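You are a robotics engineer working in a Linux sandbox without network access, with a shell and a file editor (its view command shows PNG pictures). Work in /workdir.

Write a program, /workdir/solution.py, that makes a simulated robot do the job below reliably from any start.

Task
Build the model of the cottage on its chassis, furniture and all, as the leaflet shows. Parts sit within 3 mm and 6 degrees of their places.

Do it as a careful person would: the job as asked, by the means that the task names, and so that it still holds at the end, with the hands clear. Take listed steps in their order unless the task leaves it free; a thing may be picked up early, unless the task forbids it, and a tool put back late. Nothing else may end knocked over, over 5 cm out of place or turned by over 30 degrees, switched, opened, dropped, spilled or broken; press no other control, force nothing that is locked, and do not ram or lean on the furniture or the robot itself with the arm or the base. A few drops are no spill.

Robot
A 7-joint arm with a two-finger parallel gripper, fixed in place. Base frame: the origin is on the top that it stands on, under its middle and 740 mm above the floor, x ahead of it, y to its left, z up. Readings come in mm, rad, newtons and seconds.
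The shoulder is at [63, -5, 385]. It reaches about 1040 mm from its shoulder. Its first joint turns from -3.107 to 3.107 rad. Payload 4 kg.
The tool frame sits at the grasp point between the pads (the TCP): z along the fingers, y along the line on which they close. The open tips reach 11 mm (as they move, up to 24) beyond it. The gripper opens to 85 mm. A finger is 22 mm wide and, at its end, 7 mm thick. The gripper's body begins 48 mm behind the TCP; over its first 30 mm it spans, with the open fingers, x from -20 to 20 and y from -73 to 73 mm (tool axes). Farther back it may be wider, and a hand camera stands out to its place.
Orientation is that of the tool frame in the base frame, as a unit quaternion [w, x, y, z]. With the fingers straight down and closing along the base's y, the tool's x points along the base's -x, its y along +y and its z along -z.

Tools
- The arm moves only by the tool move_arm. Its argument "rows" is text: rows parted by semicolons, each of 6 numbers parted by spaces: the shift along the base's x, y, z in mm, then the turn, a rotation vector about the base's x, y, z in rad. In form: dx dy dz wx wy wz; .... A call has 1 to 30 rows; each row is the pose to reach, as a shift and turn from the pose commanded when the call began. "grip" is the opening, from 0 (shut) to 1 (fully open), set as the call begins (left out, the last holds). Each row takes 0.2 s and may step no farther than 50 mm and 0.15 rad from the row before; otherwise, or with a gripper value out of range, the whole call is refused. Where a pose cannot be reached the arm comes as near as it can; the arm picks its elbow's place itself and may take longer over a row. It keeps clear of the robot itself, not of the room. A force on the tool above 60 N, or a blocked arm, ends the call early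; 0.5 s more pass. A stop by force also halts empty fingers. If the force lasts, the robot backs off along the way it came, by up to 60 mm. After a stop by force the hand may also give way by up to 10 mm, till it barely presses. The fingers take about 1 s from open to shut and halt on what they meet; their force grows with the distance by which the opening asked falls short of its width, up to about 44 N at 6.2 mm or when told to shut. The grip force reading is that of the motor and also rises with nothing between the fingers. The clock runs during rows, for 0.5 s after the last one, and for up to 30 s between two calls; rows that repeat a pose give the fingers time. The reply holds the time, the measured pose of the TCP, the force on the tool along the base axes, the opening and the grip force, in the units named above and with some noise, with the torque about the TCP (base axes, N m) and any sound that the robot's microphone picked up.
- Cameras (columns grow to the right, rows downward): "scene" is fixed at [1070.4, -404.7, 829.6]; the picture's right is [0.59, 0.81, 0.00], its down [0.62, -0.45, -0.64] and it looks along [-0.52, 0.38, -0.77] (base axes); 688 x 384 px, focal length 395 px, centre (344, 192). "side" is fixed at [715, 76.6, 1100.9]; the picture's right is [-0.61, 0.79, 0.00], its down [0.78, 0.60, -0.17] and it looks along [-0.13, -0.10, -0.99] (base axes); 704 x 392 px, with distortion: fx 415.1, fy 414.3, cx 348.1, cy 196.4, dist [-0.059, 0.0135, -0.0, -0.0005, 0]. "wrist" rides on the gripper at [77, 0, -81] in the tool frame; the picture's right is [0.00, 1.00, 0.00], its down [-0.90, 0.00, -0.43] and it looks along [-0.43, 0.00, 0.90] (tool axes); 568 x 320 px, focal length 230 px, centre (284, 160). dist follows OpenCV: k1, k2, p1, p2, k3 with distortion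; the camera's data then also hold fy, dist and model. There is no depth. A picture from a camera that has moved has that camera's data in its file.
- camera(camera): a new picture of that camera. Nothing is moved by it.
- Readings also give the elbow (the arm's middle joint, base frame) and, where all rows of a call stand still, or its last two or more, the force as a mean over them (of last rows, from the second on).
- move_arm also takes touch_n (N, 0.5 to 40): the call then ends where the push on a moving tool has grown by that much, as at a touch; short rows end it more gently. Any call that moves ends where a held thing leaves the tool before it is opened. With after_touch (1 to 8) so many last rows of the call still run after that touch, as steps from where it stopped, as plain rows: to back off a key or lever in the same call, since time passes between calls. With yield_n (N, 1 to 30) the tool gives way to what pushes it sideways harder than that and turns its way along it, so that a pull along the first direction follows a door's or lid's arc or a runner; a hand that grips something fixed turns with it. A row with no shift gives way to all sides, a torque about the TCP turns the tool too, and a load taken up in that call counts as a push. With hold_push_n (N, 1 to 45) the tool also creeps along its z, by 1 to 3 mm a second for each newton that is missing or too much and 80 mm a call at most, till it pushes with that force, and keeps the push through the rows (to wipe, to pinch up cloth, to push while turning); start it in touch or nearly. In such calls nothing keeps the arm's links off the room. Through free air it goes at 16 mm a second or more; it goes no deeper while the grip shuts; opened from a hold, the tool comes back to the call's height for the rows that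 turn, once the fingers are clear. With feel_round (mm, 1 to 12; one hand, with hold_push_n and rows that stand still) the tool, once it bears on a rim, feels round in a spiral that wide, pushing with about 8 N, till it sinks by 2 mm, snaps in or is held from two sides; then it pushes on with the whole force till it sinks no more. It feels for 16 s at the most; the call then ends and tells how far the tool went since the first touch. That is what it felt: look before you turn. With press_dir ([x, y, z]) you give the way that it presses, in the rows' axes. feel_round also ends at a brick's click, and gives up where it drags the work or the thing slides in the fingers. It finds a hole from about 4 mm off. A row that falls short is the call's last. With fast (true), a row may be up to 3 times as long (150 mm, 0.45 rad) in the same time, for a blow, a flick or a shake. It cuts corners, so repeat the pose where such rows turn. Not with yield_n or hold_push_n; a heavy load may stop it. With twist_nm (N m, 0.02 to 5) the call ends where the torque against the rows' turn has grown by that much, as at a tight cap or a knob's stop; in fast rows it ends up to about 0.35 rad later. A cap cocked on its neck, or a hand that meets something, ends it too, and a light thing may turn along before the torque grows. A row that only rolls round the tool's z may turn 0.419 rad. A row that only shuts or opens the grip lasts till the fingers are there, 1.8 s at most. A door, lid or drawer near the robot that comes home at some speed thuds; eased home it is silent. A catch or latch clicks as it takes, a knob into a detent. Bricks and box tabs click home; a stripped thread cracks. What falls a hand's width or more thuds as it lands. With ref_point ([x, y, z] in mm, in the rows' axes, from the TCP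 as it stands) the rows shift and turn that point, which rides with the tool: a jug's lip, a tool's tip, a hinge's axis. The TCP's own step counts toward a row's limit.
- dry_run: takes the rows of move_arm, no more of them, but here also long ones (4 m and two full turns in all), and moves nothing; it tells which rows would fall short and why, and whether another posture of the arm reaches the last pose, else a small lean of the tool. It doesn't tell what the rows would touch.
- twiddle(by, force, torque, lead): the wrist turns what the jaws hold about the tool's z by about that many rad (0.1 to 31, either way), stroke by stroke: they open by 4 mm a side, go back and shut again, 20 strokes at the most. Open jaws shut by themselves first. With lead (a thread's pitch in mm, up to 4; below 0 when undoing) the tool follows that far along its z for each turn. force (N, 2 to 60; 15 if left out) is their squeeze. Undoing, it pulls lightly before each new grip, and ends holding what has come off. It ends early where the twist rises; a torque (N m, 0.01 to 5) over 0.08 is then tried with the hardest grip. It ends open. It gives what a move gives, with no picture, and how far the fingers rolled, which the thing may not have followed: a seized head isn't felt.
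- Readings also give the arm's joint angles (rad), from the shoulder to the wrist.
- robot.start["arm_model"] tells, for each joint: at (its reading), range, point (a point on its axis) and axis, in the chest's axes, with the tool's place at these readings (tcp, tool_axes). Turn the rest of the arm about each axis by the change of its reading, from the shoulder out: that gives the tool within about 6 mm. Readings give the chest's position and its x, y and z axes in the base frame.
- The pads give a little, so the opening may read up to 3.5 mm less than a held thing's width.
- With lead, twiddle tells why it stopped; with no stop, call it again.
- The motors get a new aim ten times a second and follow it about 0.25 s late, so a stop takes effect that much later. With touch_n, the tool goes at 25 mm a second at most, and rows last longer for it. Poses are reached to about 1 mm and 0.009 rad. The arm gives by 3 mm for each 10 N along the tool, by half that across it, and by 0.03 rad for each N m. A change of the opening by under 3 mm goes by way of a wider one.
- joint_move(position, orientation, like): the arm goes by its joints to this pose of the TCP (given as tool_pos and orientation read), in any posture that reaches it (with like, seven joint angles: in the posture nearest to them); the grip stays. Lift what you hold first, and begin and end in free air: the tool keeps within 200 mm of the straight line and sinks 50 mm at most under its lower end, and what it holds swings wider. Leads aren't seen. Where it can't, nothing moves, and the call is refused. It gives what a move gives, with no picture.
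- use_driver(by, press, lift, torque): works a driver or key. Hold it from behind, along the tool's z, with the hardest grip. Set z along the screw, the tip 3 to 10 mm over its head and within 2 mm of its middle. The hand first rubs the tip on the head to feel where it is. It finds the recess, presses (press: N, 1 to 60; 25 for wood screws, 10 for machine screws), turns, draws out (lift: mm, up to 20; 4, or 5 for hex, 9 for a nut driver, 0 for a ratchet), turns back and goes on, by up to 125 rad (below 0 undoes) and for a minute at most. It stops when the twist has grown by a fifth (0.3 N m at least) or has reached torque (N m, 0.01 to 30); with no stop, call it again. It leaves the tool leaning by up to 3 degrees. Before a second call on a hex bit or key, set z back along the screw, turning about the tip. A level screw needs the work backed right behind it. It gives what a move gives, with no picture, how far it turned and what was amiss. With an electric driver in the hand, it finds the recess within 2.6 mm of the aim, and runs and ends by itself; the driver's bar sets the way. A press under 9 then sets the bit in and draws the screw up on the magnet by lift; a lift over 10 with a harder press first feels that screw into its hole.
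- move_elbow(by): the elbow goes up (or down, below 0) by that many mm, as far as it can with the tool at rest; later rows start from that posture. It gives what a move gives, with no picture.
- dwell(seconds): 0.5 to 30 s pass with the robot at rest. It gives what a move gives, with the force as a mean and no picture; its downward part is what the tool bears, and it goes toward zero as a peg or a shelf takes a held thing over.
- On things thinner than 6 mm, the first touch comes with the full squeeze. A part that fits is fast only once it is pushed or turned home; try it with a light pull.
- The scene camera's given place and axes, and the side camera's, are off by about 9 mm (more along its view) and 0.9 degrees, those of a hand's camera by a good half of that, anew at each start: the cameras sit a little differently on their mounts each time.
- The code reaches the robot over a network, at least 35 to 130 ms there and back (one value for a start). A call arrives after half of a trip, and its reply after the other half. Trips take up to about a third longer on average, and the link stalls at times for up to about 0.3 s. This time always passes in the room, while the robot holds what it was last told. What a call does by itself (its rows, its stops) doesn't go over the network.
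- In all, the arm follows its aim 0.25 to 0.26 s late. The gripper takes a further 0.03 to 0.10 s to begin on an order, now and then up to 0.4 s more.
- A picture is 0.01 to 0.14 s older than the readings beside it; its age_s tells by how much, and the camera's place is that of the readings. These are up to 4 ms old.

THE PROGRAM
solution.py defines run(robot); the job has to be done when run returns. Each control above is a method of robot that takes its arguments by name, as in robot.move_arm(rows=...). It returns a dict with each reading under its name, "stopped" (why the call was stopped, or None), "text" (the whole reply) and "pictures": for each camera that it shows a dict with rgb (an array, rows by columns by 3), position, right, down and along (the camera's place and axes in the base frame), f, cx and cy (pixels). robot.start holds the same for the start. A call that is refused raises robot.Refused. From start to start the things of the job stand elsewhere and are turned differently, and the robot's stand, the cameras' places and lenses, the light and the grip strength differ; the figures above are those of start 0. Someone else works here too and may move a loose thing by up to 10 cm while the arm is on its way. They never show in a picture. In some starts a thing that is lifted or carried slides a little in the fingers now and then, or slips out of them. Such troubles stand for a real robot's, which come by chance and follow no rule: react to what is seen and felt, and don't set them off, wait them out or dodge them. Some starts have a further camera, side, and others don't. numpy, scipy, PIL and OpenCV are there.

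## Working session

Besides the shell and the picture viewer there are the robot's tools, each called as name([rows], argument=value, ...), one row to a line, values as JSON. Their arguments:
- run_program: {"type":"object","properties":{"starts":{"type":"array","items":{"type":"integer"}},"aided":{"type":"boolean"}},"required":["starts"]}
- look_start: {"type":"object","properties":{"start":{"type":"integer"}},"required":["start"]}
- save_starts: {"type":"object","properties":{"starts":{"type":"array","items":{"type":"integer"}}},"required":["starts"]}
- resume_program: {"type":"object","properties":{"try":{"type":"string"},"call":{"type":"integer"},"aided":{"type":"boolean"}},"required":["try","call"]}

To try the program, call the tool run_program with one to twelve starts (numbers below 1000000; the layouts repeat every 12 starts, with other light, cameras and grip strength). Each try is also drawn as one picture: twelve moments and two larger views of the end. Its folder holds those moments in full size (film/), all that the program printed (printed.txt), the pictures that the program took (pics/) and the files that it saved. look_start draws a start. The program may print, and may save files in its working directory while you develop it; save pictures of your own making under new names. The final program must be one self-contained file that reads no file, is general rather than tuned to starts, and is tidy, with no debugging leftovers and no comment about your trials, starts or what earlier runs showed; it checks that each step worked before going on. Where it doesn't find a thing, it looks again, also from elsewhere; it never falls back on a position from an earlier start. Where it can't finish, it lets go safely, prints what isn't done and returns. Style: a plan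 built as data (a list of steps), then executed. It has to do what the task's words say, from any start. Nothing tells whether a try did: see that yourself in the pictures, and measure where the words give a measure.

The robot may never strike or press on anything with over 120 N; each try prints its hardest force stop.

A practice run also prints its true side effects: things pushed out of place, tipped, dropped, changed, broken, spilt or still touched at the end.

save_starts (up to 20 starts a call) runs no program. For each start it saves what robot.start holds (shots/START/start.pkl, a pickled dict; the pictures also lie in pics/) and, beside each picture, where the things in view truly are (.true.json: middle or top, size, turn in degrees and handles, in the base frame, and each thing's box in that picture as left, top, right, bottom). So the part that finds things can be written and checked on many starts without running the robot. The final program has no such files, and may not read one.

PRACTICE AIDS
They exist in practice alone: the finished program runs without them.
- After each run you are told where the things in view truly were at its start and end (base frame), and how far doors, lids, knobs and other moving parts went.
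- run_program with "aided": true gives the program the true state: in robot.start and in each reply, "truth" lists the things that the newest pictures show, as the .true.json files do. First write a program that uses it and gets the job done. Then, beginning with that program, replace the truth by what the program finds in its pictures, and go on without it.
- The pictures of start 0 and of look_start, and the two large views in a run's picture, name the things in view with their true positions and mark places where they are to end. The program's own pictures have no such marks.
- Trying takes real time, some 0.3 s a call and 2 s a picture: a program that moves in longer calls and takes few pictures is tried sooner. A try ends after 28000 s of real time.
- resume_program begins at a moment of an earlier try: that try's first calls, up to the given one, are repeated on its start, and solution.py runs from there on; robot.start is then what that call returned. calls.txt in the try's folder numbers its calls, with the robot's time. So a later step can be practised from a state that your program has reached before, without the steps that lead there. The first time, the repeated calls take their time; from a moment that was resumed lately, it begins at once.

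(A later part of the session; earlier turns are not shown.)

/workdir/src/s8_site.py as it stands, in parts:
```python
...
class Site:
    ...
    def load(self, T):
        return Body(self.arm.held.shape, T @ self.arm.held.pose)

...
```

View /tmp/a.png

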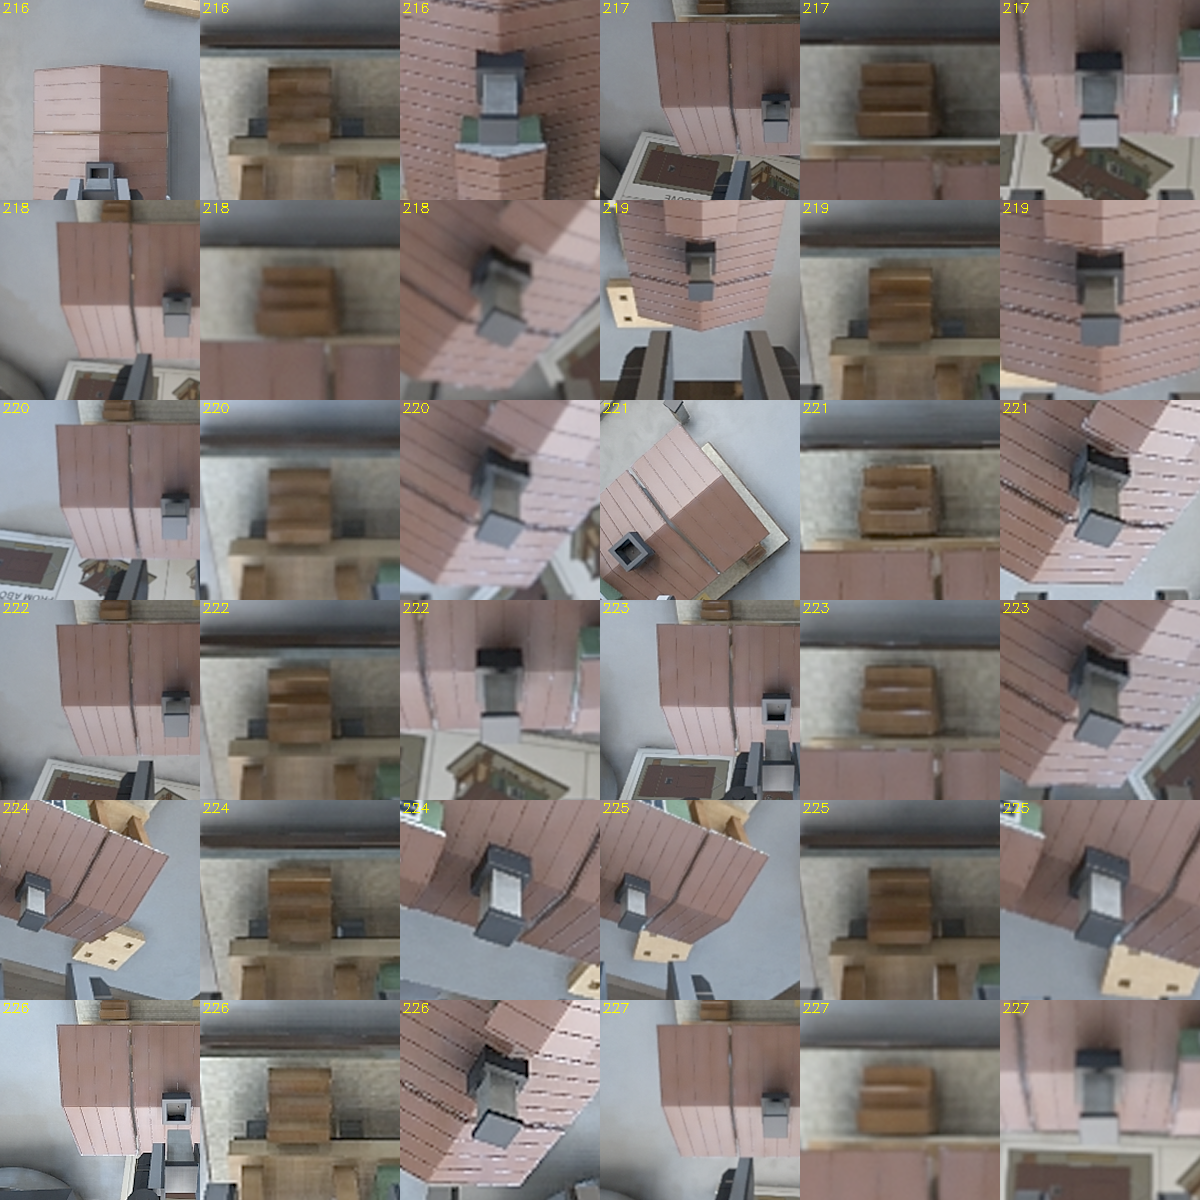

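```bash
cd /workdir && python - <<'E'
import glob,json,numpy as np
for run in sorted(glob.glob('runs/030_start*')):
    fs=sorted(glob.glob(run+'/pics/*_wrist.json'),key=lambda f:int(f.split('/')[-1].split('_')[0]))[-6:]
    P=[json.load(open(f)) for f in fs]
    print(run[-3:],[p['position'][2] for p in P],[round(p['along'][2],2) for p in P],'rise from table to seat %.1f'%(P[-2]['position'][2]-P[-5]['position'][2]), 'angle between last two views %.0f'%np.degrees(np.arccos(min(1,np.dot(P[-1]['along'],P[-2]['along'])))))
E
```

```text
216 [209.0, 215.7, 336.7, 309.7, 352.7, 341.2] [-0.7, -1.0, -1.0, -1.0, -1.0, -0.7] rise from table to seat 137.0 angle between last two views 45
217 [208.0, 189.4, 301.4, 275.3, 324.8, 343.2] [-0.7, -0.86, -0.86, -0.86, -0.86, -0.7] rise from table to seat 135.4 angle between last two views 15
218 [193.5, 310.3, 283.5, 332.3, 341.0, 341.8] [-0.9, -0.9, -0.9, -0.9, -0.7, -0.7] rise from table to seat 30.7 angle between last two views 42
219 [209.3, 195.5, 308.1, 282.4, 331.5, 342.5] [-0.7, -0.9, -0.9, -0.9, -0.9, -0.7] rise from table to seat 136.0 angle between last two views 20
220 [208.0, 194.6, 310.4, 283.7, 332.1, 341.7] [-0.7, -0.9, -0.9, -0.9, -0.9, -0.7] rise from table to seat 137.5 angle between last two views 40
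221 [160.5, 194.7, 309.0, 282.4, 331.1, 341.7] [-0.7, -0.9, -0.9, -0.9, -0.9, -0.7] rise from table to seat 136.4 angle between last two views 40
222 [209.5, 194.0, 309.0, 283.0, 331.5, 342.3] [-0.7, -0.9, -0.9, -0.9, -0.9, -0.7] rise from table to seat 137.5 angle between last two views 20
223 [207.0, 194.1, 310.0, 283.8, 331.7, 341.6] [-0.7, -0.9, -0.91, -0.91, -0.91, -0.7] rise from table to seat 137.6 angle between last two views 40
224 [205.5, 195.1, 310.2, 282.3, 331.6, 341.5] [-0.7, -0.9, -0.9, -0.9, -0.9, -0.7] rise from table to seat 136.5 angle between last two views 40
225 [208.2, 193.2, 308.1, 282.6, 330.5, 342.4] [-0.7, -0.9, -0.9, -0.9, -0.9, -0.7] rise from table to seat 137.3 angle between last two views 40
226 [209.4, 195.1, 310.2, 284.3, 331.0, 340.8] [-0.7, -0.9, -0.9, -0.9, -0.9, -0.7] rise from table to seat 135.9 angle between last two views 40
227 [208.3, 194.6, 309.3, 283.7, 331.8, 341.2] [-0.7, -0.9, -0.9, -0.9, -0.9, -0.7] rise from table to seat 137.2 angle between last two views 20
```

View /workdir/runs/030_start217/film.png

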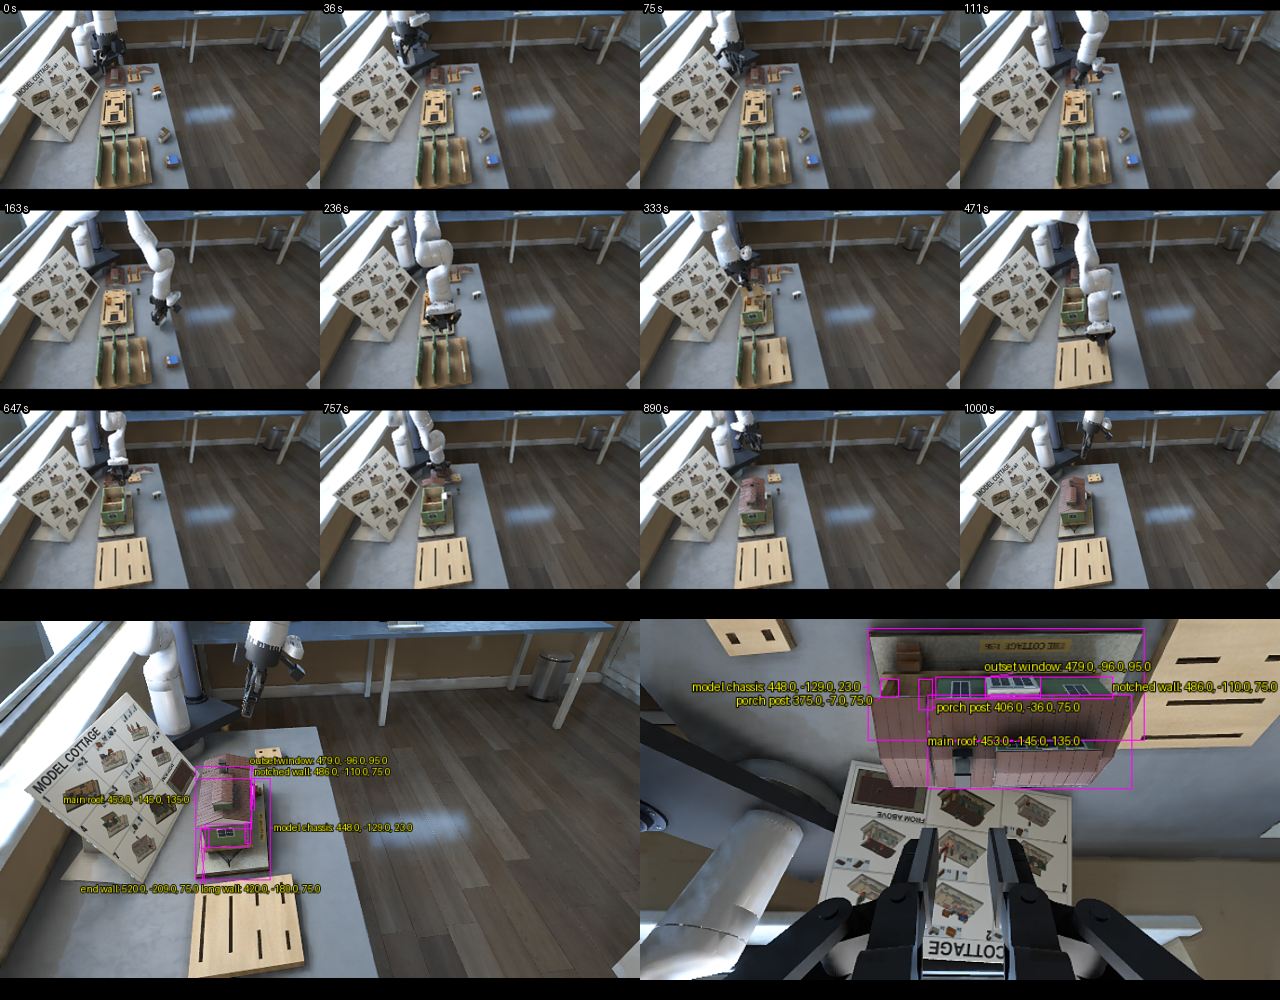

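run_program(starts=[1000,2001,3002,4011,5008,6005,7002,8011,9008,10007,11004,12001])

```text
start 1000: the program ran to its end; ended at 856 s after 507 calls; force stops 0; side effects: none; picture: runs/031_start1000/film.png
truly, at the start (base frame, mm): model chassis middle [298.0, 364.0, 23.0], turned 96.0 degrees; long wall middle [312.0, 44.0, 48.0], turned 95.0 degrees; notched wall middle [367.0, 49.0, 48.0], turned 95.0 degrees; end wall middle [426.0, -3.0, 48.0], turned 95.0 degrees; entrance wall middle [417.0, 111.0, 48.0], turned 95.0 degrees; partition wall middle [481.0, 2.0, 44.0], turned 95.0 degrees; porch railing middle [472.0, 115.0, 28.0], turned 95.0 degrees; outset window middle [444.0, 416.0, 19.0], turned 60.0 degrees; model bed middle [448.0, 245.0, 18.0], turned 156.0 degrees; model kitchen middle [515.0, 412.0, 18.0], turned 98.0 degrees; model sofa middle [447.0, 344.0, 17.0], turned -146.0 degrees; porch post middle [459.0, 621.0, 47.0], turned 101.0 degrees; porch post middle [416.0, 613.0, 47.0], turned 101.0 degrees; porch post middle [451.0, 664.0, 47.0], turned 101.0 degrees; porch post middle [408.0, 656.0, 47.0], turned 101.0 degrees; main roof middle [292.0, 687.0, 27.0], turned 97.0 degrees
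truly, at the end (base frame, mm): model chassis middle [298.0, 364.0, 23.0], turned 96.0 degrees; long wall middle [244.0, 343.0, 75.0], turned -84.0 degrees; notched wall middle [340.0, 352.0, 75.0], turned 96.0 degrees; end wall middle [301.0, 256.0, 75.0], turned 6.0 degrees; entrance wall middle [283.0, 439.0, 75.0], turned -174.0 degrees; partition wall middle [295.0, 324.0, 71.0], turned -174.0 degrees; porch railing middle [277.0, 499.0, 55.0], turned -174.0 degrees; outset window middle [344.0, 368.0, 95.0], turned 96.0 degrees; model bed middle [298.0, 289.0, 54.0], turned 96.0 degrees; model kitchen middle [311.0, 366.0, 54.0], turned 96.0 degrees; model sofa middle [257.0, 398.0, 53.0], turned 96.0 degrees; porch post middle [323.0, 504.0, 75.0], turned 96.0 degrees; porch post middle [327.0, 462.0, 75.0], turned 96.0 degrees; porch post middle [231.0, 495.0, 75.0], turned 96.0 degrees; porch post middle [235.0, 453.0, 75.0], turned -85.0 degrees; main roof middle [291.0, 347.0, 135.0], turned 96.0 degrees

start 2001: the program ran to its end; ended at 912 s after 509 calls; force stops 0; side effects: none; picture: runs/031_start2001/film.png
truly, at the start (base frame, mm): model chassis middle [218.0, -367.0, 23.0], turned 93.0 degrees; long wall middle [170.0, -713.0, 48.0], turned 100.0 degrees; notched wall middle [224.0, -703.0, 48.0], turned 100.0 degrees; end wall middle [288.0, -750.0, 48.0], turned 100.0 degrees; entrance wall middle [269.0, -638.0, 48.0], turned 100.0 degrees; partition wall middle [343.0, -741.0, 44.0], turned 100.0 degrees; porch railing middle [323.0, -628.0, 28.0], turned 100.0 degrees; outset window middle [367.0, -368.0, 19.0], turned -71.0 degrees; model bed middle [362.0, -445.0, 18.0], turned -174.0 degrees; model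 kitchen middle [437.0, -706.0, 18.0], turned -1.0 degrees; model sofa middle [438.0, -410.0, 17.0], turned -31.0 degrees; porch post middle [404.0, -189.0, 47.0], turned 108.0 degrees; porch post middle [362.0, -203.0, 47.0], turned 108.0 degrees; porch post middle [391.0, -147.0, 47.0], turned 108.0 degrees; porch post middle [349.0, -161.0, 47.0], turned 108.0 degrees; main roof middle [202.0, -34.0, 27.0], turned 81.0 degrees
truly, at the end (base frame, mm): model chassis middle [218.0, -367.0, 23.0], turned 93.0 degrees; long wall middle [162.0, -385.0, 75.0], turned -87.0 degrees; notched wall middle [259.0, -379.0, 75.0], turned 93.0 degrees; end wall middle [215.0, -474.0, 75.0], turned 3.0 degrees; entrance wall middle [206.0, -291.0, 75.0], turned -177.0 degrees; partition wall middle [211.0, -406.0, 71.0], turned -177.0 degrees; porch railing middle [203.0, -230.0, 55.0], turned -177.0 degrees; outset window middle [264.0, -364.0, 95.0], turned 93.0 degrees; model bed middle [213.0, -441.0, 54.0], turned 93.0 degrees; model kitchen middle [230.0, -365.0, 54.0], turned 93.0 degrees; model sofa middle [178.0, -330.0, 53.0], turned 93.0 degrees; porch post middle [248.0, -228.0, 75.0], turned 92.0 degrees; porch post middle [251.0, -270.0, 75.0], turned 93.0 degrees; porch post middle [157.0, -233.0, 75.0], turned 93.0 degrees; porch post middle [159.0, -275.0, 75.0], turned 93.0 degrees; main roof middle [211.0, -383.0, 135.0], turned 93.0 degrees

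start 3002: the program ran to its end; ended at 919 s after 541 calls; force stops 0; side effects: none; picture: runs/031_start3002/film.png
truly, at the start (base frame, mm): model chassis middle [435.0, -80.0, 23.0], turned 137.0 degrees; long wall middle [675.0, -372.0, 48.0], turned 130.0 degrees; notched wall middle [717.0, -336.0, 48.0], turned 130.0 degrees; end wall middle [796.0, -344.0, 48.0], turned 130.0 degrees; entrance wall middle [722.0, -257.0, 48.0], turned 130.0 degrees; partition wall middle [838.0, -308.0, 44.0], turned 130.0 degrees; porch railing middle [764.0, -221.0, 28.0], turned 130.0 degrees; outset window middle [473.0, 129.0, 19.0], turned -16.0 degrees; model bed middle [646.0, -54.0, 18.0], turned 83.0 degrees; model kitchen middle [608.0, 64.0, 18.0], turned -75.0 degrees; model sofa middle [494.0, 45.0, 17.0], turned 17.0 degrees; porch post middle [374.0, 169.0, 47.0], turned 118.0 degrees; porch post middle [335.0, 148.0, 47.0], turned 118.0 degrees; porch post middle [353.0, 208.0, 47.0], turned 118.0 degrees; porch post middle [314.0, 187.0, 47.0], turned 118.0 degrees; main roof middle [202.0, 100.0, 27.0], turned 139.0 degrees
truly, at the end (base frame, mm): model chassis middle [435.0, -80.0, 23.0], turned 137.0 degrees; long wall middle [407.0, -132.0, 75.0], turned -43.0 degrees; notched wall middle [473.0, -61.0, 75.0], turned 137.0 degrees; end wall middle [508.0, -158.0, 75.0], turned 47.0 degrees; entrance wall middle [373.0, -34.0, 75.0], turned -133.0 degrees; partition wall middle [458.0, -113.0, 71.0], turned -133.0 degrees; porch railing middle [329.0, 7.0, 55.0], turned 47.0 degrees; outset window middle [466.0, -47.0, 95.0], turned 137.0 degrees; model bed middle [484.0, -136.0, 54.0], turned 138.0 degrees;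 model kitchen middle [442.0, -70.0, 54.0], turned 137.0 degrees; model sofa middle [380.0, -81.0, 53.0], turned 138.0 degrees; porch post middle [360.0, 41.0, 75.0], turned 137.0 degrees; porch post middle [391.0, 12.0, 75.0], turned 137.0 degrees; porch post middle [297.0, -27.0, 75.0], turned 47.0 degrees; porch post middle [328.0, -55.0, 75.0], turned 46.0 degrees; main roof middle [439.0, -96.0, 135.0], turned 138.0 degrees
bed: the fingers did not close on it; trying again

start 4011: the program ran to its end; ended at 838 s after 472 calls; force stops 0; side effects: none; picture: runs/031_start4011/film.png
truly, at the start (base frame, mm): model chassis middle [307.0, -317.0, 23.0], turned 90.0 degrees; long wall middle [225.0, -639.0, 48.0], turned 92.0 degrees; notched wall middle [280.0, -637.0, 48.0], turned 92.0 degrees; end wall middle [338.0, -691.0, 48.0], turned 92.0 degrees; entrance wall middle [333.0, -577.0, 48.0], turned 92.0 degrees; partition wall middle [392.0, -689.0, 44.0], turned 92.0 degrees; porch railing middle [388.0, -575.0, 28.0], turned 92.0 degrees; outset window middle [449.0, -271.0, 19.0], turned -154.0 degrees; model bed middle [475.0, -543.0, 18.0], turned -85.0 degrees; model kitchen middle [171.0, -370.0, 18.0], turned 85.0 degrees; model sofa middle [488.0, -82.0, 17.0], turned -117.0 degrees; porch post middle [399.0, -93.0, 47.0], turned 90.0 degrees; porch post middle [355.0, -93.0, 47.0], turned 90.0 degrees; porch post middle [399.0, -49.0, 47.0], turned 90.0 degrees; porch post middle [355.0, -49.0, 47.0], turned 90.0 degrees; main roof middle [233.0, 3.0, 27.0], turned 92.0 degrees
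truly, at the end (base frame, mm): model chassis middle [307.0, -317.0, 23.0], turned 90.0 degrees; long wall middle [251.0, -332.0, 75.0], turned -90.0 degrees; notched wall middle [347.0, -331.0, 75.0], turned 90.0 degrees; end wall middle [299.0, -424.0, 75.0], turned 0.0 degrees; entrance wall middle [298.0, -240.0, 75.0], turned -180.0 degrees; partition wall middle [299.0, -356.0, 71.0], turned -180.0 degrees; porch railing middle [299.0, -180.0, 55.0], turned -180.0 degrees; outset window middle [353.0, -316.0, 95.0], turned 90.0 degrees; model bed middle [299.0, -391.0, 54.0], turned 90.0 degrees; model kitchen middle [320.0, -316.0, 54.0], turned 90.0 degrees; model sofa middle [269.0, -278.0, 53.0], turned 90.0 degrees; porch post middle [345.0, -180.0, 75.0], turned 91.0 degrees; porch post middle [345.0, -221.0, 75.0], turned 90.0 degrees; porch post middle [253.0, -180.0, 75.0], turned 90.0 degrees; porch post middle [253.0, -222.0, 75.0], turned 0.0 degrees; main roof middle [300.0, -332.0, 135.0], turned 91.0 degrees

start 5008: the program ran to its end; ended at 889 s after 534 calls; force stops 0; side effects: none; picture: runs/031_start5008/film.png
truly, at the start (base frame, mm): model chassis middle [298.0, 364.0, 23.0], turned 96.0 degrees; long wall middle [312.0, 44.0, 48.0], turned 95.0 degrees; notched wall middle [367.0, 49.0, 48.0], turned 95.0 degrees; end wall middle [426.0, -3.0, 48.0], turned 95.0 degrees; entrance wall middle [417.0, 111.0, 48.0], turned 95.0 degrees; partition wall middle [481.0, 2.0, 44.0], turned 95.0 degrees; porch railing middle [472.0, 115.0, 28.0], turned 95.0 degrees; outset window middle [444.0, 416.0, 19.0], turned 60.0 degrees; model bed middle [448.0, 245.0, 18.0], turned 156.0 degrees; model kitchen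 middle [515.0, 412.0, 18.0], turned 98.0 degrees; model sofa middle [447.0, 344.0, 17.0], turned -146.0 degrees; porch post middle [459.0, 621.0, 47.0], turned 101.0 degrees; porch post middle [416.0, 613.0, 47.0], turned 101.0 degrees; porch post middle [451.0, 664.0, 47.0], turned 101.0 degrees; porch post middle [408.0, 656.0, 47.0], turned 101.0 degrees; main roof middle [292.0, 687.0, 27.0], turned 97.0 degrees
truly, at the end (base frame, mm): model chassis middle [298.0, 364.0, 23.0], turned 96.0 degrees; long wall middle [244.0, 343.0, 75.0], turned -84.0 degrees; notched wall middle [340.0, 353.0, 75.0], turned 96.0 degrees; end wall middle [301.0, 257.0, 75.0], turned 6.0 degrees; entrance wall middle [282.0, 440.0, 75.0], turned -174.0 degrees; partition wall middle [294.0, 324.0, 71.0], turned -174.0 degrees; porch railing middle [277.0, 500.0, 55.0], turned -174.0 degrees; outset window middle [343.0, 369.0, 95.0], turned 96.0 degrees; model bed middle [298.0, 289.0, 54.0], turned 96.0 degrees; model kitchen middle [311.0, 366.0, 54.0], turned 96.0 degrees; model sofa middle [257.0, 399.0, 53.0], turned 96.0 degrees; porch post middle [323.0, 504.0, 75.0], turned 96.0 degrees; porch post middle [327.0, 462.0, 75.0], turned 96.0 degrees; porch post middle [231.0, 495.0, 75.0], turned 96.0 degrees; porch post middle [235.0, 453.0, 75.0], turned -84.0 degrees; main roof middle [292.0, 348.0, 135.0], turned 96.0 degrees
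kitchen: the fingers did not close on it; trying again

start 6005: the program ran to its end; ended at 948 s after 558 calls; force stops 0; side effects: none; picture: runs/031_start6005/film.png
truly, at the start (base frame, mm): model chassis middle [318.0, 356.0, 23.0], turned 90.0 degrees; long wall middle [302.0, -24.0, 48.0], turned 114.0 degrees; notched wall middle [352.0, -1.0, 48.0], turned 114.0 degrees; end wall middle [426.0, -31.0, 48.0], turned 114.0 degrees; entrance wall middle [379.0, 73.0, 48.0], turned 114.0 degrees; partition wall middle [476.0, -8.0, 44.0], turned 114.0 degrees; porch railing middle [429.0, 96.0, 28.0], turned 114.0 degrees; outset window middle [502.0, 405.0, 19.0], turned 4.0 degrees; model bed middle [480.0, 509.0, 18.0], turned -162.0 degrees; model kitchen middle [494.0, 343.0, 18.0], turned 99.0 degrees; model sofa middle [486.0, 776.0, 17.0], turned 111.0 degrees; porch post middle [467.0, 571.0, 47.0], turned 87.0 degrees; porch post middle [423.0, 574.0, 47.0], turned 87.0 degrees; porch post middle [470.0, 615.0, 47.0], turned 87.0 degrees; porch post middle [426.0, 618.0, 47.0], turned 87.0 degrees; main roof middle [228.0, 696.0, 27.0], turned 89.0 degrees
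truly, at the end (base frame, mm): model chassis middle [318.0, 355.0, 23.0], turned 90.0 degrees; long wall middle [262.0, 341.0, 75.0], turned -90.0 degrees; notched wall middle [358.0, 340.0, 75.0], turned 90.0 degrees; end wall middle [310.0, 248.0, 75.0], turned 0.0 degrees; entrance wall middle [310.0, 433.0, 75.0], turned -180.0 degrees; partition wall middle [310.0, 317.0, 71.0], turned -180.0 degrees; porch railing middle [309.0, 493.0, 55.0], turned -180.0 degrees; outset window middle [364.0, 355.0, 95.0], turned 90.0 degrees; model bed middle [310.0, 281.0, 54.0], turned 90.0 degrees; model kitchen middle [330.0, 356.0, 54.0], turned 90.0 degrees; model sofa middle [280.0, 395.0, 53.0], turned 90.0 degrees; porch post middle [356.0, 493.0, 75.0], turned 90.0 degrees; porch post middle [356.0, 450.0, 75.0], turned 90.0 degrees; porch post middle [263.0, 492.0, 75.0], turned 91.0 degrees; porch post middle [263.0, 450.0, 75.0], turned -180.0 degrees; main roof middle [309.0, 341.0, 135.0], turned 90.0 degrees

start 7002: the program ran to its end; ended at 890 s after 518 calls; force stops 0; side effects: none; picture: runs/031_start7002/film.png
truly, at the start (base frame, mm): model chassis middle [467.0, -92.0, 23.0], turned 146.0 degrees; long wall middle [593.0, -420.0, 48.0], turned 132.0 degrees; notched wall middle [634.0, -383.0, 48.0], turned 132.0 degrees; end wall middle [713.0, -389.0, 48.0], turned 132.0 degrees; entrance wall middle [637.0, -304.0, 48.0], turned 132.0 degrees; partition wall middle [754.0, -353.0, 44.0], turned 132.0 degrees; porch railing middle [678.0, -267.0, 28.0], turned 132.0 degrees; outset window middle [637.0, -4.0, 19.0], turned -25.0 degrees; model bed middle [444.0, 198.0, 18.0], turned -121.0 degrees; model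 kitchen middle [717.0, -100.0, 18.0], turned 73.0 degrees; model sofa middle [592.0, 56.0, 17.0], turned -94.0 degrees; porch post middle [378.0, 165.0, 47.0], turned 146.0 degrees; porch post middle [354.0, 128.0, 47.0], turned 146.0 degrees; porch post middle [342.0, 189.0, 47.0], turned 146.0 degrees; porch post middle [317.0, 153.0, 47.0], turned 146.0 degrees; main roof middle [218.0, 91.0, 27.0], turned 139.0 degrees
truly, at the end (base frame, mm): model chassis middle [467.0, -92.0, 23.0], turned 146.0 degrees; long wall middle [448.0, -147.0, 75.0], turned -34.0 degrees; notched wall middle [502.0, -67.0, 75.0], turned 146.0 degrees; end wall middle [551.0, -159.0, 75.0], turned 56.0 degrees; entrance wall middle [399.0, -56.0, 75.0], turned -124.0 degrees; partition wall middle [495.0, -121.0, 71.0], turned -124.0 degrees; porch railing middle [349.0, -22.0, 55.0], turned 56.0 degrees; outset window middle [493.0, -55.0, 95.0], turned 146.0 degrees; model bed middle [524.0, -140.0, 54.0], turned 146.0 degrees; model kitchen middle [473.0, -81.0, 54.0], turned 146.0 degrees; model sofa middle [414.0, -102.0, 53.0], turned 146.0 degrees; porch post middle [323.0, -60.0, 75.0], turned 146.0 degrees; porch post middle [374.0, 16.0, 75.0], turned 146.0 degrees; porch post middle [358.0, -84.0, 75.0], turned 56.0 degrees; porch post middle [410.0, -7.0, 75.0], turned 146.0 degrees; main roof middle [475.0, -107.0, 135.0], turned 146.0 degrees
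sofa: the fingers did not close on it; trying again

start 8011: the program ran to its end; ended at 1062 s after 620 calls; force stops 0; side effects: none; picture: runs/031_start8011/film.png
truly, at the start (base frame, mm): model chassis middle [237.0, -388.0, 23.0], turned 97.0 degrees; long wall middle [190.0, -726.0, 48.0], turned 102.0 degrees; notched wall middle [244.0, -714.0, 48.0], turned 102.0 degrees; end wall middle [310.0, -758.0, 48.0], turned 102.0 degrees; entrance wall middle [285.0, -647.0, 48.0], turned 102.0 degrees; partition wall middle [363.0, -746.0, 44.0], turned 102.0 degrees; porch railing middle [339.0, -635.0, 28.0], turned 102.0 degrees; outset window middle [484.0, -201.0, 19.0], turned 102.0 degrees; model bed middle [461.0, -484.0, 18.0], turned -90.0 degrees; model kitchen middle [409.0, -408.0, 18.0], turned 64.0 degrees; model sofa middle [410.0, -261.0, 17.0], turned -101.0 degrees; porch post middle [360.0, -176.0, 47.0], turned 83.0 degrees; porch post middle [316.0, -170.0, 47.0], turned 83.0 degrees; porch post middle [365.0, -132.0, 47.0], turned 83.0 degrees; porch post middle [322.0, -126.0, 47.0], turned 83.0 degrees; main roof middle [202.0, -35.0, 27.0], turned 86.0 degrees
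truly, at the end (base frame, mm): model chassis middle [237.0, -388.0, 23.0], turned 97.0 degrees; long wall middle [182.0, -409.0, 75.0], turned -84.0 degrees; notched wall middle [278.0, -398.0, 75.0], turned 96.0 degrees; end wall middle [241.0, -495.0, 75.0], turned 7.0 degrees; entrance wall middle [220.0, -311.0, 75.0], turned -173.0 degrees; partition wall middle [233.0, -427.0, 71.0], turned -174.0 degrees; porch railing middle [214.0, -253.0, 55.0], turned -173.0 degrees; outset window middle [282.0, -382.0, 95.0], turned 96.0 degrees; model bed middle [237.0, -462.0, 54.0], turned 97.0 degrees; model kitchen middle [249.0, -386.0, 54.0], turned 96.0 degrees; model sofa middle [194.0, -353.0, 53.0], turned 96.0 degrees; porch post middle [259.0, -247.0, 75.0], turned 97.0 degrees; porch post middle [264.0, -289.0, 75.0], turned 96.0 degrees; porch post middle [167.0, -258.0, 75.0], turned 6.0 degrees; porch post middle [172.0, -300.0, 75.0], turned 7.0 degrees; main roof middle [229.0, -401.0, 135.0], turned 97.0 degrees
long wall: it slipped from the fingers; trying again
long wall: it slipped from the fingers; trying again

start 9008: the program ran to its end; ended at 1092 s after 657 calls; force stops 0; side effects: none; picture: runs/031_start9008/film.png
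truly, at the start (base frame, mm): model chassis middle [235.0, -392.0, 23.0], turned 89.0 degrees; long wall middle [157.0, -715.0, 48.0], turned 80.0 degrees; notched wall middle [211.0, -725.0, 48.0], turned 80.0 degrees; end wall middle [256.0, -790.0, 48.0], turned 80.0 degrees; entrance wall middle [275.0, -678.0, 48.0], turned 80.0 degrees; partition wall middle [310.0, -799.0, 44.0], turned 80.0 degrees; porch railing middle [329.0, -687.0, 28.0], turned 80.0 degrees; outset window middle [390.0, -286.0, 19.0], turned -47.0 degrees; model bed middle [434.0, -454.0, 18.0], turned 124.0 degrees; model kitchen middle [388.0, -545.0, 18.0], turned -168.0 degrees; model sofa middle [303.0, -190.0, 17.0], turned 5.0 degrees; porch post middle [418.0, -166.0, 47.0], turned 91.0 degrees; porch post middle [374.0, -167.0, 47.0], turned 91.0 degrees; porch post middle [417.0, -122.0, 47.0], turned 91.0 degrees; porch post middle [373.0, -123.0, 47.0], turned 91.0 degrees; main roof middle [227.0, -57.0, 27.0], turned 96.0 degrees
truly, at the end (base frame, mm): model chassis middle [235.0, -392.0, 23.0], turned 89.0 degrees; long wall middle [179.0, -407.0, 75.0], turned -91.0 degrees; notched wall middle [275.0, -408.0, 75.0], turned 89.0 degrees; end wall middle [226.0, -499.0, 75.0], turned 0.0 degrees; entrance wall middle [228.0, -315.0, 75.0], turned 180.0 degrees; partition wall middle [227.0, -431.0, 71.0], turned 180.0 degrees; porch railing middle [229.0, -255.0, 55.0], turned 179.0 degrees; outset window middle [281.0, -393.0, 95.0], turned 89.0 degrees; model bed middle [226.0, -466.0, 54.0], turned 89.0 degrees; model kitchen middle [248.0, -392.0, 54.0], turned 89.0 degrees; model sofa middle [198.0, -353.0, 53.0], turned 89.0 degrees; porch post middle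 [275.0, -256.0, 75.0], turned 90.0 degrees; porch post middle [275.0, -298.0, 75.0], turned 89.0 degrees; porch post middle [183.0, -255.0, 75.0], turned 89.0 degrees; porch post middle [183.0, -297.0, 75.0], turned -1.0 degrees; main roof middle [227.0, -406.0, 135.0], turned 90.0 degrees
end wall: it slipped from the fingers; trying again
chimney: it slipped from the fingers; trying again
chimney: it does not go into its place; trying again

start 10007: the program ran to its end; ended at 823 s after 488 calls; force stops 0; side effects: none; picture: runs/031_start10007/film.png
truly, at the start (base frame, mm): model chassis middle [312.0, -345.0, 23.0], turned 90.0 degrees; long wall middle [253.0, -636.0, 48.0], turned 83.0 degrees; notched wall middle [307.0, -643.0, 48.0], turned 83.0 degrees; end wall middle [355.0, -706.0, 48.0], turned 83.0 degrees; entrance wall middle [369.0, -593.0, 48.0], turned 83.0 degrees; partition wall middle [409.0, -713.0, 44.0], turned 83.0 degrees; porch railing middle [423.0, -600.0, 28.0], turned 83.0 degrees; outset window middle [183.0, -217.0, 19.0], turned -152.0 degrees; model bed middle [456.0, -463.0, 18.0], turned 112.0 degrees; model kitchen middle [474.0, -314.0, 18.0], turned 38.0 degrees; model sofa middle [471.0, -202.0, 17.0], turned 41.0 degrees; porch post middle [418.0, -71.0, 47.0], turned 73.0 degrees; porch post middle [376.0, -57.0, 47.0], turned 73.0 degrees; porch post middle [431.0, -29.0, 47.0], turned 73.0 degrees; porch post middle [389.0, -15.0, 47.0], turned 73.0 degrees; main roof middle [238.0, -51.0, 27.0], turned 80.0 degrees
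truly, at the end (base frame, mm): model chassis middle [312.0, -345.0, 23.0], turned 90.0 degrees; long wall middle [256.0, -360.0, 75.0], turned -90.0 degrees; notched wall middle [352.0, -360.0, 75.0], turned 90.0 degrees; end wall middle [304.0, -452.0, 75.0], turned 0.0 degrees; entrance wall middle [304.0, -268.0, 75.0], turned -180.0 degrees; partition wall middle [304.0, -384.0, 71.0], turned -180.0 degrees; porch railing middle [304.0, -208.0, 55.0], turned 0.0 degrees; outset window middle [358.0, -344.0, 95.0], turned 90.0 degrees; model bed middle [304.0, -419.0, 54.0], turned 90.0 degrees; model kitchen middle [325.0, -344.0, 54.0], turned 90.0 degrees; model sofa middle [274.0, -306.0, 53.0], turned 90.0 degrees; porch post middle [350.0, -208.0, 75.0], turned 90.0 degrees; porch post middle [350.0, -250.0, 75.0], turned 90.0 degrees; porch post middle [258.0, -208.0, 75.0], turned 0.0 degrees; porch post middle [258.0, -250.0, 75.0], turned 0.0 degrees; main roof middle [303.0, -359.0, 135.0], turned 90.0 degrees

start 11004: the program ran to its end; ended at 807 s after 475 calls; force stops 0; side effects: none; picture: runs/031_start11004/film.png
truly, at the start (base frame, mm): model chassis middle [465.0, -106.0, 23.0], turned 136.0 degrees; long wall middle [650.0, -383.0, 48.0], turned 144.0 degrees; notched wall middle [682.0, -338.0, 48.0], turned 144.0 degrees; end wall middle [760.0, -328.0, 48.0], turned 144.0 degrees; entrance wall middle [668.0, -260.0, 48.0], turned 144.0 degrees; partition wall middle [793.0, -283.0, 44.0], turned 144.0 degrees; porch railing middle [701.0, -216.0, 28.0], turned 144.0 degrees; outset window middle [430.0, 138.0, 19.0], turned -44.0 degrees; model bed middle [703.0, -65.0, 18.0], turned 121.0 degrees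; model kitchen middle [647.0, 17.0, 18.0], turned 160.0 degrees; model sofa middle [519.0, 58.0, 17.0], turned -173.0 degrees; porch post middle [354.0, 161.0, 47.0], turned 125.0 degrees; porch post middle [318.0, 136.0, 47.0], turned 125.0 degrees; porch post middle [328.0, 197.0, 47.0], turned 125.0 degrees; porch post middle [292.0, 172.0, 47.0], turned 125.0 degrees; main roof middle [221.0, 60.0, 27.0], turned 143.0 degrees
truly, at the end (base frame, mm): model chassis middle [464.0, -105.0, 23.0], turned 136.0 degrees; long wall middle [436.0, -155.0, 75.0], turned -45.0 degrees; notched wall middle [503.0, -87.0, 75.0], turned 135.0 degrees; end wall middle [535.0, -185.0, 75.0], turned 46.0 degrees; entrance wall middle [404.0, -57.0, 75.0], turned -134.0 degrees; partition wall middle [487.0, -138.0, 71.0], turned -135.0 degrees; porch railing middle [361.0, -14.0, 55.0], turned -134.0 degrees; outset window middle [496.0, -72.0, 95.0], turned 135.0 degrees; model bed middle [512.0, -162.0, 54.0], turned 136.0 degrees; model kitchen middle [472.0, -95.0, 54.0], turned 136.0 degrees; model sofa middle [410.0, -105.0, 53.0], turned 136.0 degrees; porch post middle [393.0, 19.0, 75.0], turned 136.0 degrees; porch post middle [423.0, -11.0, 75.0], turned 136.0 degrees; porch post middle [329.0, -47.0, 75.0], turned 45.0 degrees; porch post middle [359.0, -77.0, 75.0], turned 46.0 degrees; main roof middle [470.0, -120.0, 135.0], turned 136.0 degrees
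kitchen: the fingers did not close on it; trying again

start 12001: the program ran to its end; ended at 798 s after 487 calls; force stops 0; side effects: none; picture: runs/031_start12001/film.png
truly, at the start (base frame, mm): model chassis middle [448.0, -129.0, 23.0], turned 136.0 degrees; long wall middle [627.0, -379.0, 48.0], turned 137.0 degrees; notched wall middle [664.0, -338.0, 48.0], turned 137.0 degrees; end wall middle [744.0, -337.0, 48.0], turned 137.0 degrees; entrance wall middle [660.0, -259.0, 48.0], turned 137.0 degrees; partition wall middle [781.0, -296.0, 44.0], turned 137.0 degrees; porch railing middle [697.0, -219.0, 28.0], turned 137.0 degrees; outset window middle [527.0, 101.0, 19.0], turned 68.0 degrees; model bed middle [842.0, -196.0, 18.0], turned 49.0 degrees; model kitchen middle [731.0, -112.0, 18.0], turned 86.0 degrees; model sofa middle [494.0, 148.0, 17.0], turned 69.0 degrees; porch post middle [331.0, 161.0, 47.0], turned 141.0 degrees; porch post middle [304.0, 127.0, 47.0], turned 141.0 degrees; porch post middle [297.0, 189.0, 47.0], turned 141.0 degrees; porch post middle [269.0, 155.0, 47.0], turned 141.0 degrees; main roof middle [190.0, 95.0, 27.0], turned 137.0 degrees
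truly, at the end (base frame, mm): model chassis middle [448.0, -129.0, 23.0], turned 136.0 degrees; long wall middle [420.0, -180.0, 75.0], turned -44.0 degrees; notched wall middle [486.0, -110.0, 75.0], turned 136.0 degrees; end wall middle [519.0, -209.0, 75.0], turned 46.0 degrees; entrance wall middle [386.0, -82.0, 75.0], turned -134.0 degrees; partition wall middle [470.0, -162.0, 71.0], turned -134.0 degrees; porch railing middle [343.0, -40.0, 55.0], turned -134.0 degrees; outset window middle [478.0, -96.0, 95.0], turned 137.0 degrees; model bed middle [496.0, -186.0, 54.0], turned 136.0 degrees; model kitchen middle [455.0, -119.0, 54.0], turned 136.0 degrees; model sofa middle [393.0, -130.0, 53.0], turned 136.0 degrees; porch post middle [312.0, -73.0, 75.0], turned 136.0 degrees; porch post middle [375.0, -7.0, 75.0], turned 136.0 degrees; porch post middle [342.0, -103.0, 75.0], turned 47.0 degrees; porch post middle [405.0, -36.0, 75.0], turned 137.0 degrees; main roof middle [453.0, -145.0, 135.0], turned 137.0 degrees
```

```bash
cd /workdir && python dev/meas.py <<'E'
1000 298 364 96|244 343 -84,340 352 96,301 256 6,283 439 -174,295 324 -174,277 499 -174,344 368 96,298 289 96,311 366 96,257 398 96,323 504 96,327 462 96,231 495 96,235 453 -85,291 347 96
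2001 218 -367 93|162 -385 -87,259 -379 93,215 -474 3,206 -291 -177,211 -406 -177,203 -230 -177,264 -364 93,213 -441 93,230 -365 93,178 -330 93,248 -228 92,251 -270 93,157 -233 93,159 -275 93,211 -383 93
3002 435 -80 137|407 -132 -43,473 -61 137,508 -158 47,373 -34 -133,458 -113 -133,329 7 47,466 -47 137,484 -136 138,442 -70 137,380 -81 138,360 41 137,391 12 137,297 -27 47,328 -55 46,439 -96 138
4011 307 -317 90|251 -332 -90,347 -331 90,299 -424 0,298 -240 -180,299 -356 -180,299 -180 -180,353 -316 90,299 -391 90,320 -316 90,269 -278 90,345 -180 91,345 -221 90,253 -180 90,253 -222 0,300 -332 91
5008 298 364 96|244 343 -84,340 353 96,301 257 6,282 440 -174,294 324 -174,277 500 -174,343 369 96,298 289 96,311 366 96,257 399 96,323 504 96,327 462 96,231 495 96,235 453 -84,292 348 96
6005 318 355 90|262 341 -90,358 340 90,310 248 0,310 433 -180,310 317 -180,309 493 -180,364 355 90,310 281 90,330 356 90,280 395 90,356 493 90,356 450 90,263 492 91,263 450 -180,309 341 90
7002 467 -92 146|448 -147 -34,502 -67 146,551 -159 56,399 -56 -124,495 -121 -124,349 -22 56,493 -55 146,524 -140 146,473 -81 146,414 -102 146,323 -60 146,374 16 146,358 -84 56,410 -7 146,475 -107 146
8011 237 -388 97|182 -409 -84,278 -398 96,241 -495 7,220 -311 -173,233 -427 -174,214 -253 -173,282 -382 96,237 -462 97,249 -386 96,194 -353 96,259 -247 97,264 -289 96,167 -258 6,172 -300 7,229 -401 97
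9008 235 -392 89|179 -407 -91,275 -408 89,226 -499 0,228 -315 180,227 -431 180,229 -255 179,281 -393 89,226 -466 89,248 -392 89,198 -353 89,275 -256 90,275 -298 89,183 -255 89,183 -297 -1,227 -406 90
10007 312 -345 90|256 -360 -90,352 -360 90,304 -452 0,304 -268 -180,304 -384 -180,304 -208 0,358 -344 90,304 -419 90,325 -344 90,274 -306 90,350 -208 90,350 -250 90,258 -208 0,258 -250 0,303 -359 90
11004 464 -105 136|436 -155 -45,503 -87 135,535 -185 46,404 -57 -134,487 -138 -135,361 -14 -134,496 -72 135,512 -162 136,472 -95 136,410 -105 136,393 19 136,423 -11 136,329 -47 45,359 -77 46,470 -120 136
12001 448 -129 136|420 -180 -44,486 -110 136,519 -209 46,386 -82 -134,470 -162 -134,343 -40 -134,478 -96 137,496 -186 136,455 -119 136,393 -130 136,312 -73 136,375 -7 136,342 -103 47,405 -36 137,453 -145 137
E
python dev/end3.py <<'E'
1000 298 364 96
2001 218 -367 93
3002 435 -80 137
4011 307 -317 90
5008 298 364 96
6005 318 355 90
7002 467 -92 146
8011 237 -388 97
9008 235 -392 89
10007 312 -345 90
11004 464 -105 136
12001 448 -129 136
E
```

```text
1000 15 worst 1.5 mm (window), 1 deg; roof 1.4 window 1.5
2001 15 worst 1.4 mm (window), 1 deg; roof 0.6 window 1.4
3002 15 worst 1.6 mm (roof), 1 deg; roof 1.6 window 0.6
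4011 15 worst 1.5 mm (window), 1 deg; roof 1.0 window 1.5
5008 15 worst 0.9 mm (bed), 0 deg; roof 0.6 window 0.8
6005 15 worst 1.4 mm (roof), 1 deg; roof 1.4 window 1.2
7002 15 worst 1.0 mm (window), 0 deg; roof 0.0 window 1.0
8011 15 worst 3.3 mm (roof), 1 deg; roof 3.3 window 1.0
9008 15 worst 1.3 mm (window), 1 deg; roof 0.9 window 1.3
10007 15 worst 1.6 mm (window), 0 deg; roof 1.4 window 1.6
11004 15 worst 1.5 mm (roof), 1 deg; roof 1.5 window 1.2
12001 15 worst 1.1 mm (end), 1 deg; roof 0.4 window 1.1
1000 porch roof [ 0.  -0.7  1.5] 2.2° (0.69) | steps [ 0.2 -0.4  1.3] 1.7° (0.57) | chimney [-1.2  0.8  0.4] 2.1° (0.69)
2001 porch roof [ 0.5 -0.2  0.4] 1.0° (0.55) | steps [ 0.1 -0.2  0.9] 0.4° (0.58) | chimney [-0.7  0.   0.7] 1.3° (0.72)
3002 porch roof [-0.2 -0.8  1.2] 1.6° (0.59) | steps [ 0.6 -0.2 -0.2] 1.4° (0.58) | chimney [0.7 0.6 1.2] 1.8° (0.60)
4011 porch roof [-0.2 -0.7  0.7] 1.3° (0.56) | steps [0.2 0.7 0.8] 0.5° (0.52) | chimney [-0.5 -0.4  0.9] 0.7° (0.70)
5008 porch roof [0.7 0.7 0. ] 1.5° (0.61) | steps [-0.3  0.6 -0.3] 1.2° (0.48) | chimney [0.9 0.9 1.1] 1.0° (0.69)
6005 porch roof [-0.   0.3  0.8] 2.0° (0.51) | steps [ 0.1 -0.1  1.8] 0.4° (0.62) | chimney [ 0.6 -0.   1.3] 1.3° (0.62)
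7002 porch roof [-0.3 -0.8  1.4] 1.5° (0.66) | steps [-0.2  0.2  0.8] 1.1° (0.59) | chimney [0.  0.5 1.6] 0.6° (0.73)
8011 porch roof [-0.5 -1.3  1.7] 1.6° (0.72) | steps [ 0.  -0.3  1.3] 1.1° (0.62) | chimney [1.3 0.8 2.1] 1.4° (0.60)
9008 porch roof [-0.  -0.4  0.2] 0.9° (0.75) | steps [-0.2  0.2  0.8] 1.2° (0.66) | chimney [-0.2  0.9  0.4] 1.0° (0.74)
10007 porch roof [-0.6 -0.5  0.3] 0.9° (0.68) | steps [-0.2  0.8 -0.1] 0.7° (0.64) | chimney [0.8 1.  0.9] 1.5° (0.73)
11004 porch roof [0.3 0.2 0.7] 0.4° (0.76) | steps [-0.1  1.2 -0.2] 0.4° (0.54) | chimney [-0.4 -0.3  0.1] 0.5° (0.79)
12001 porch roof [-0.2  0.3  0.6] 0.9° (0.73) | steps [-0.5 -0.6  1.1] 1.4° (0.38) | chimney [ 0.6 -0.2  0.9] 1.7° (0.72)
```

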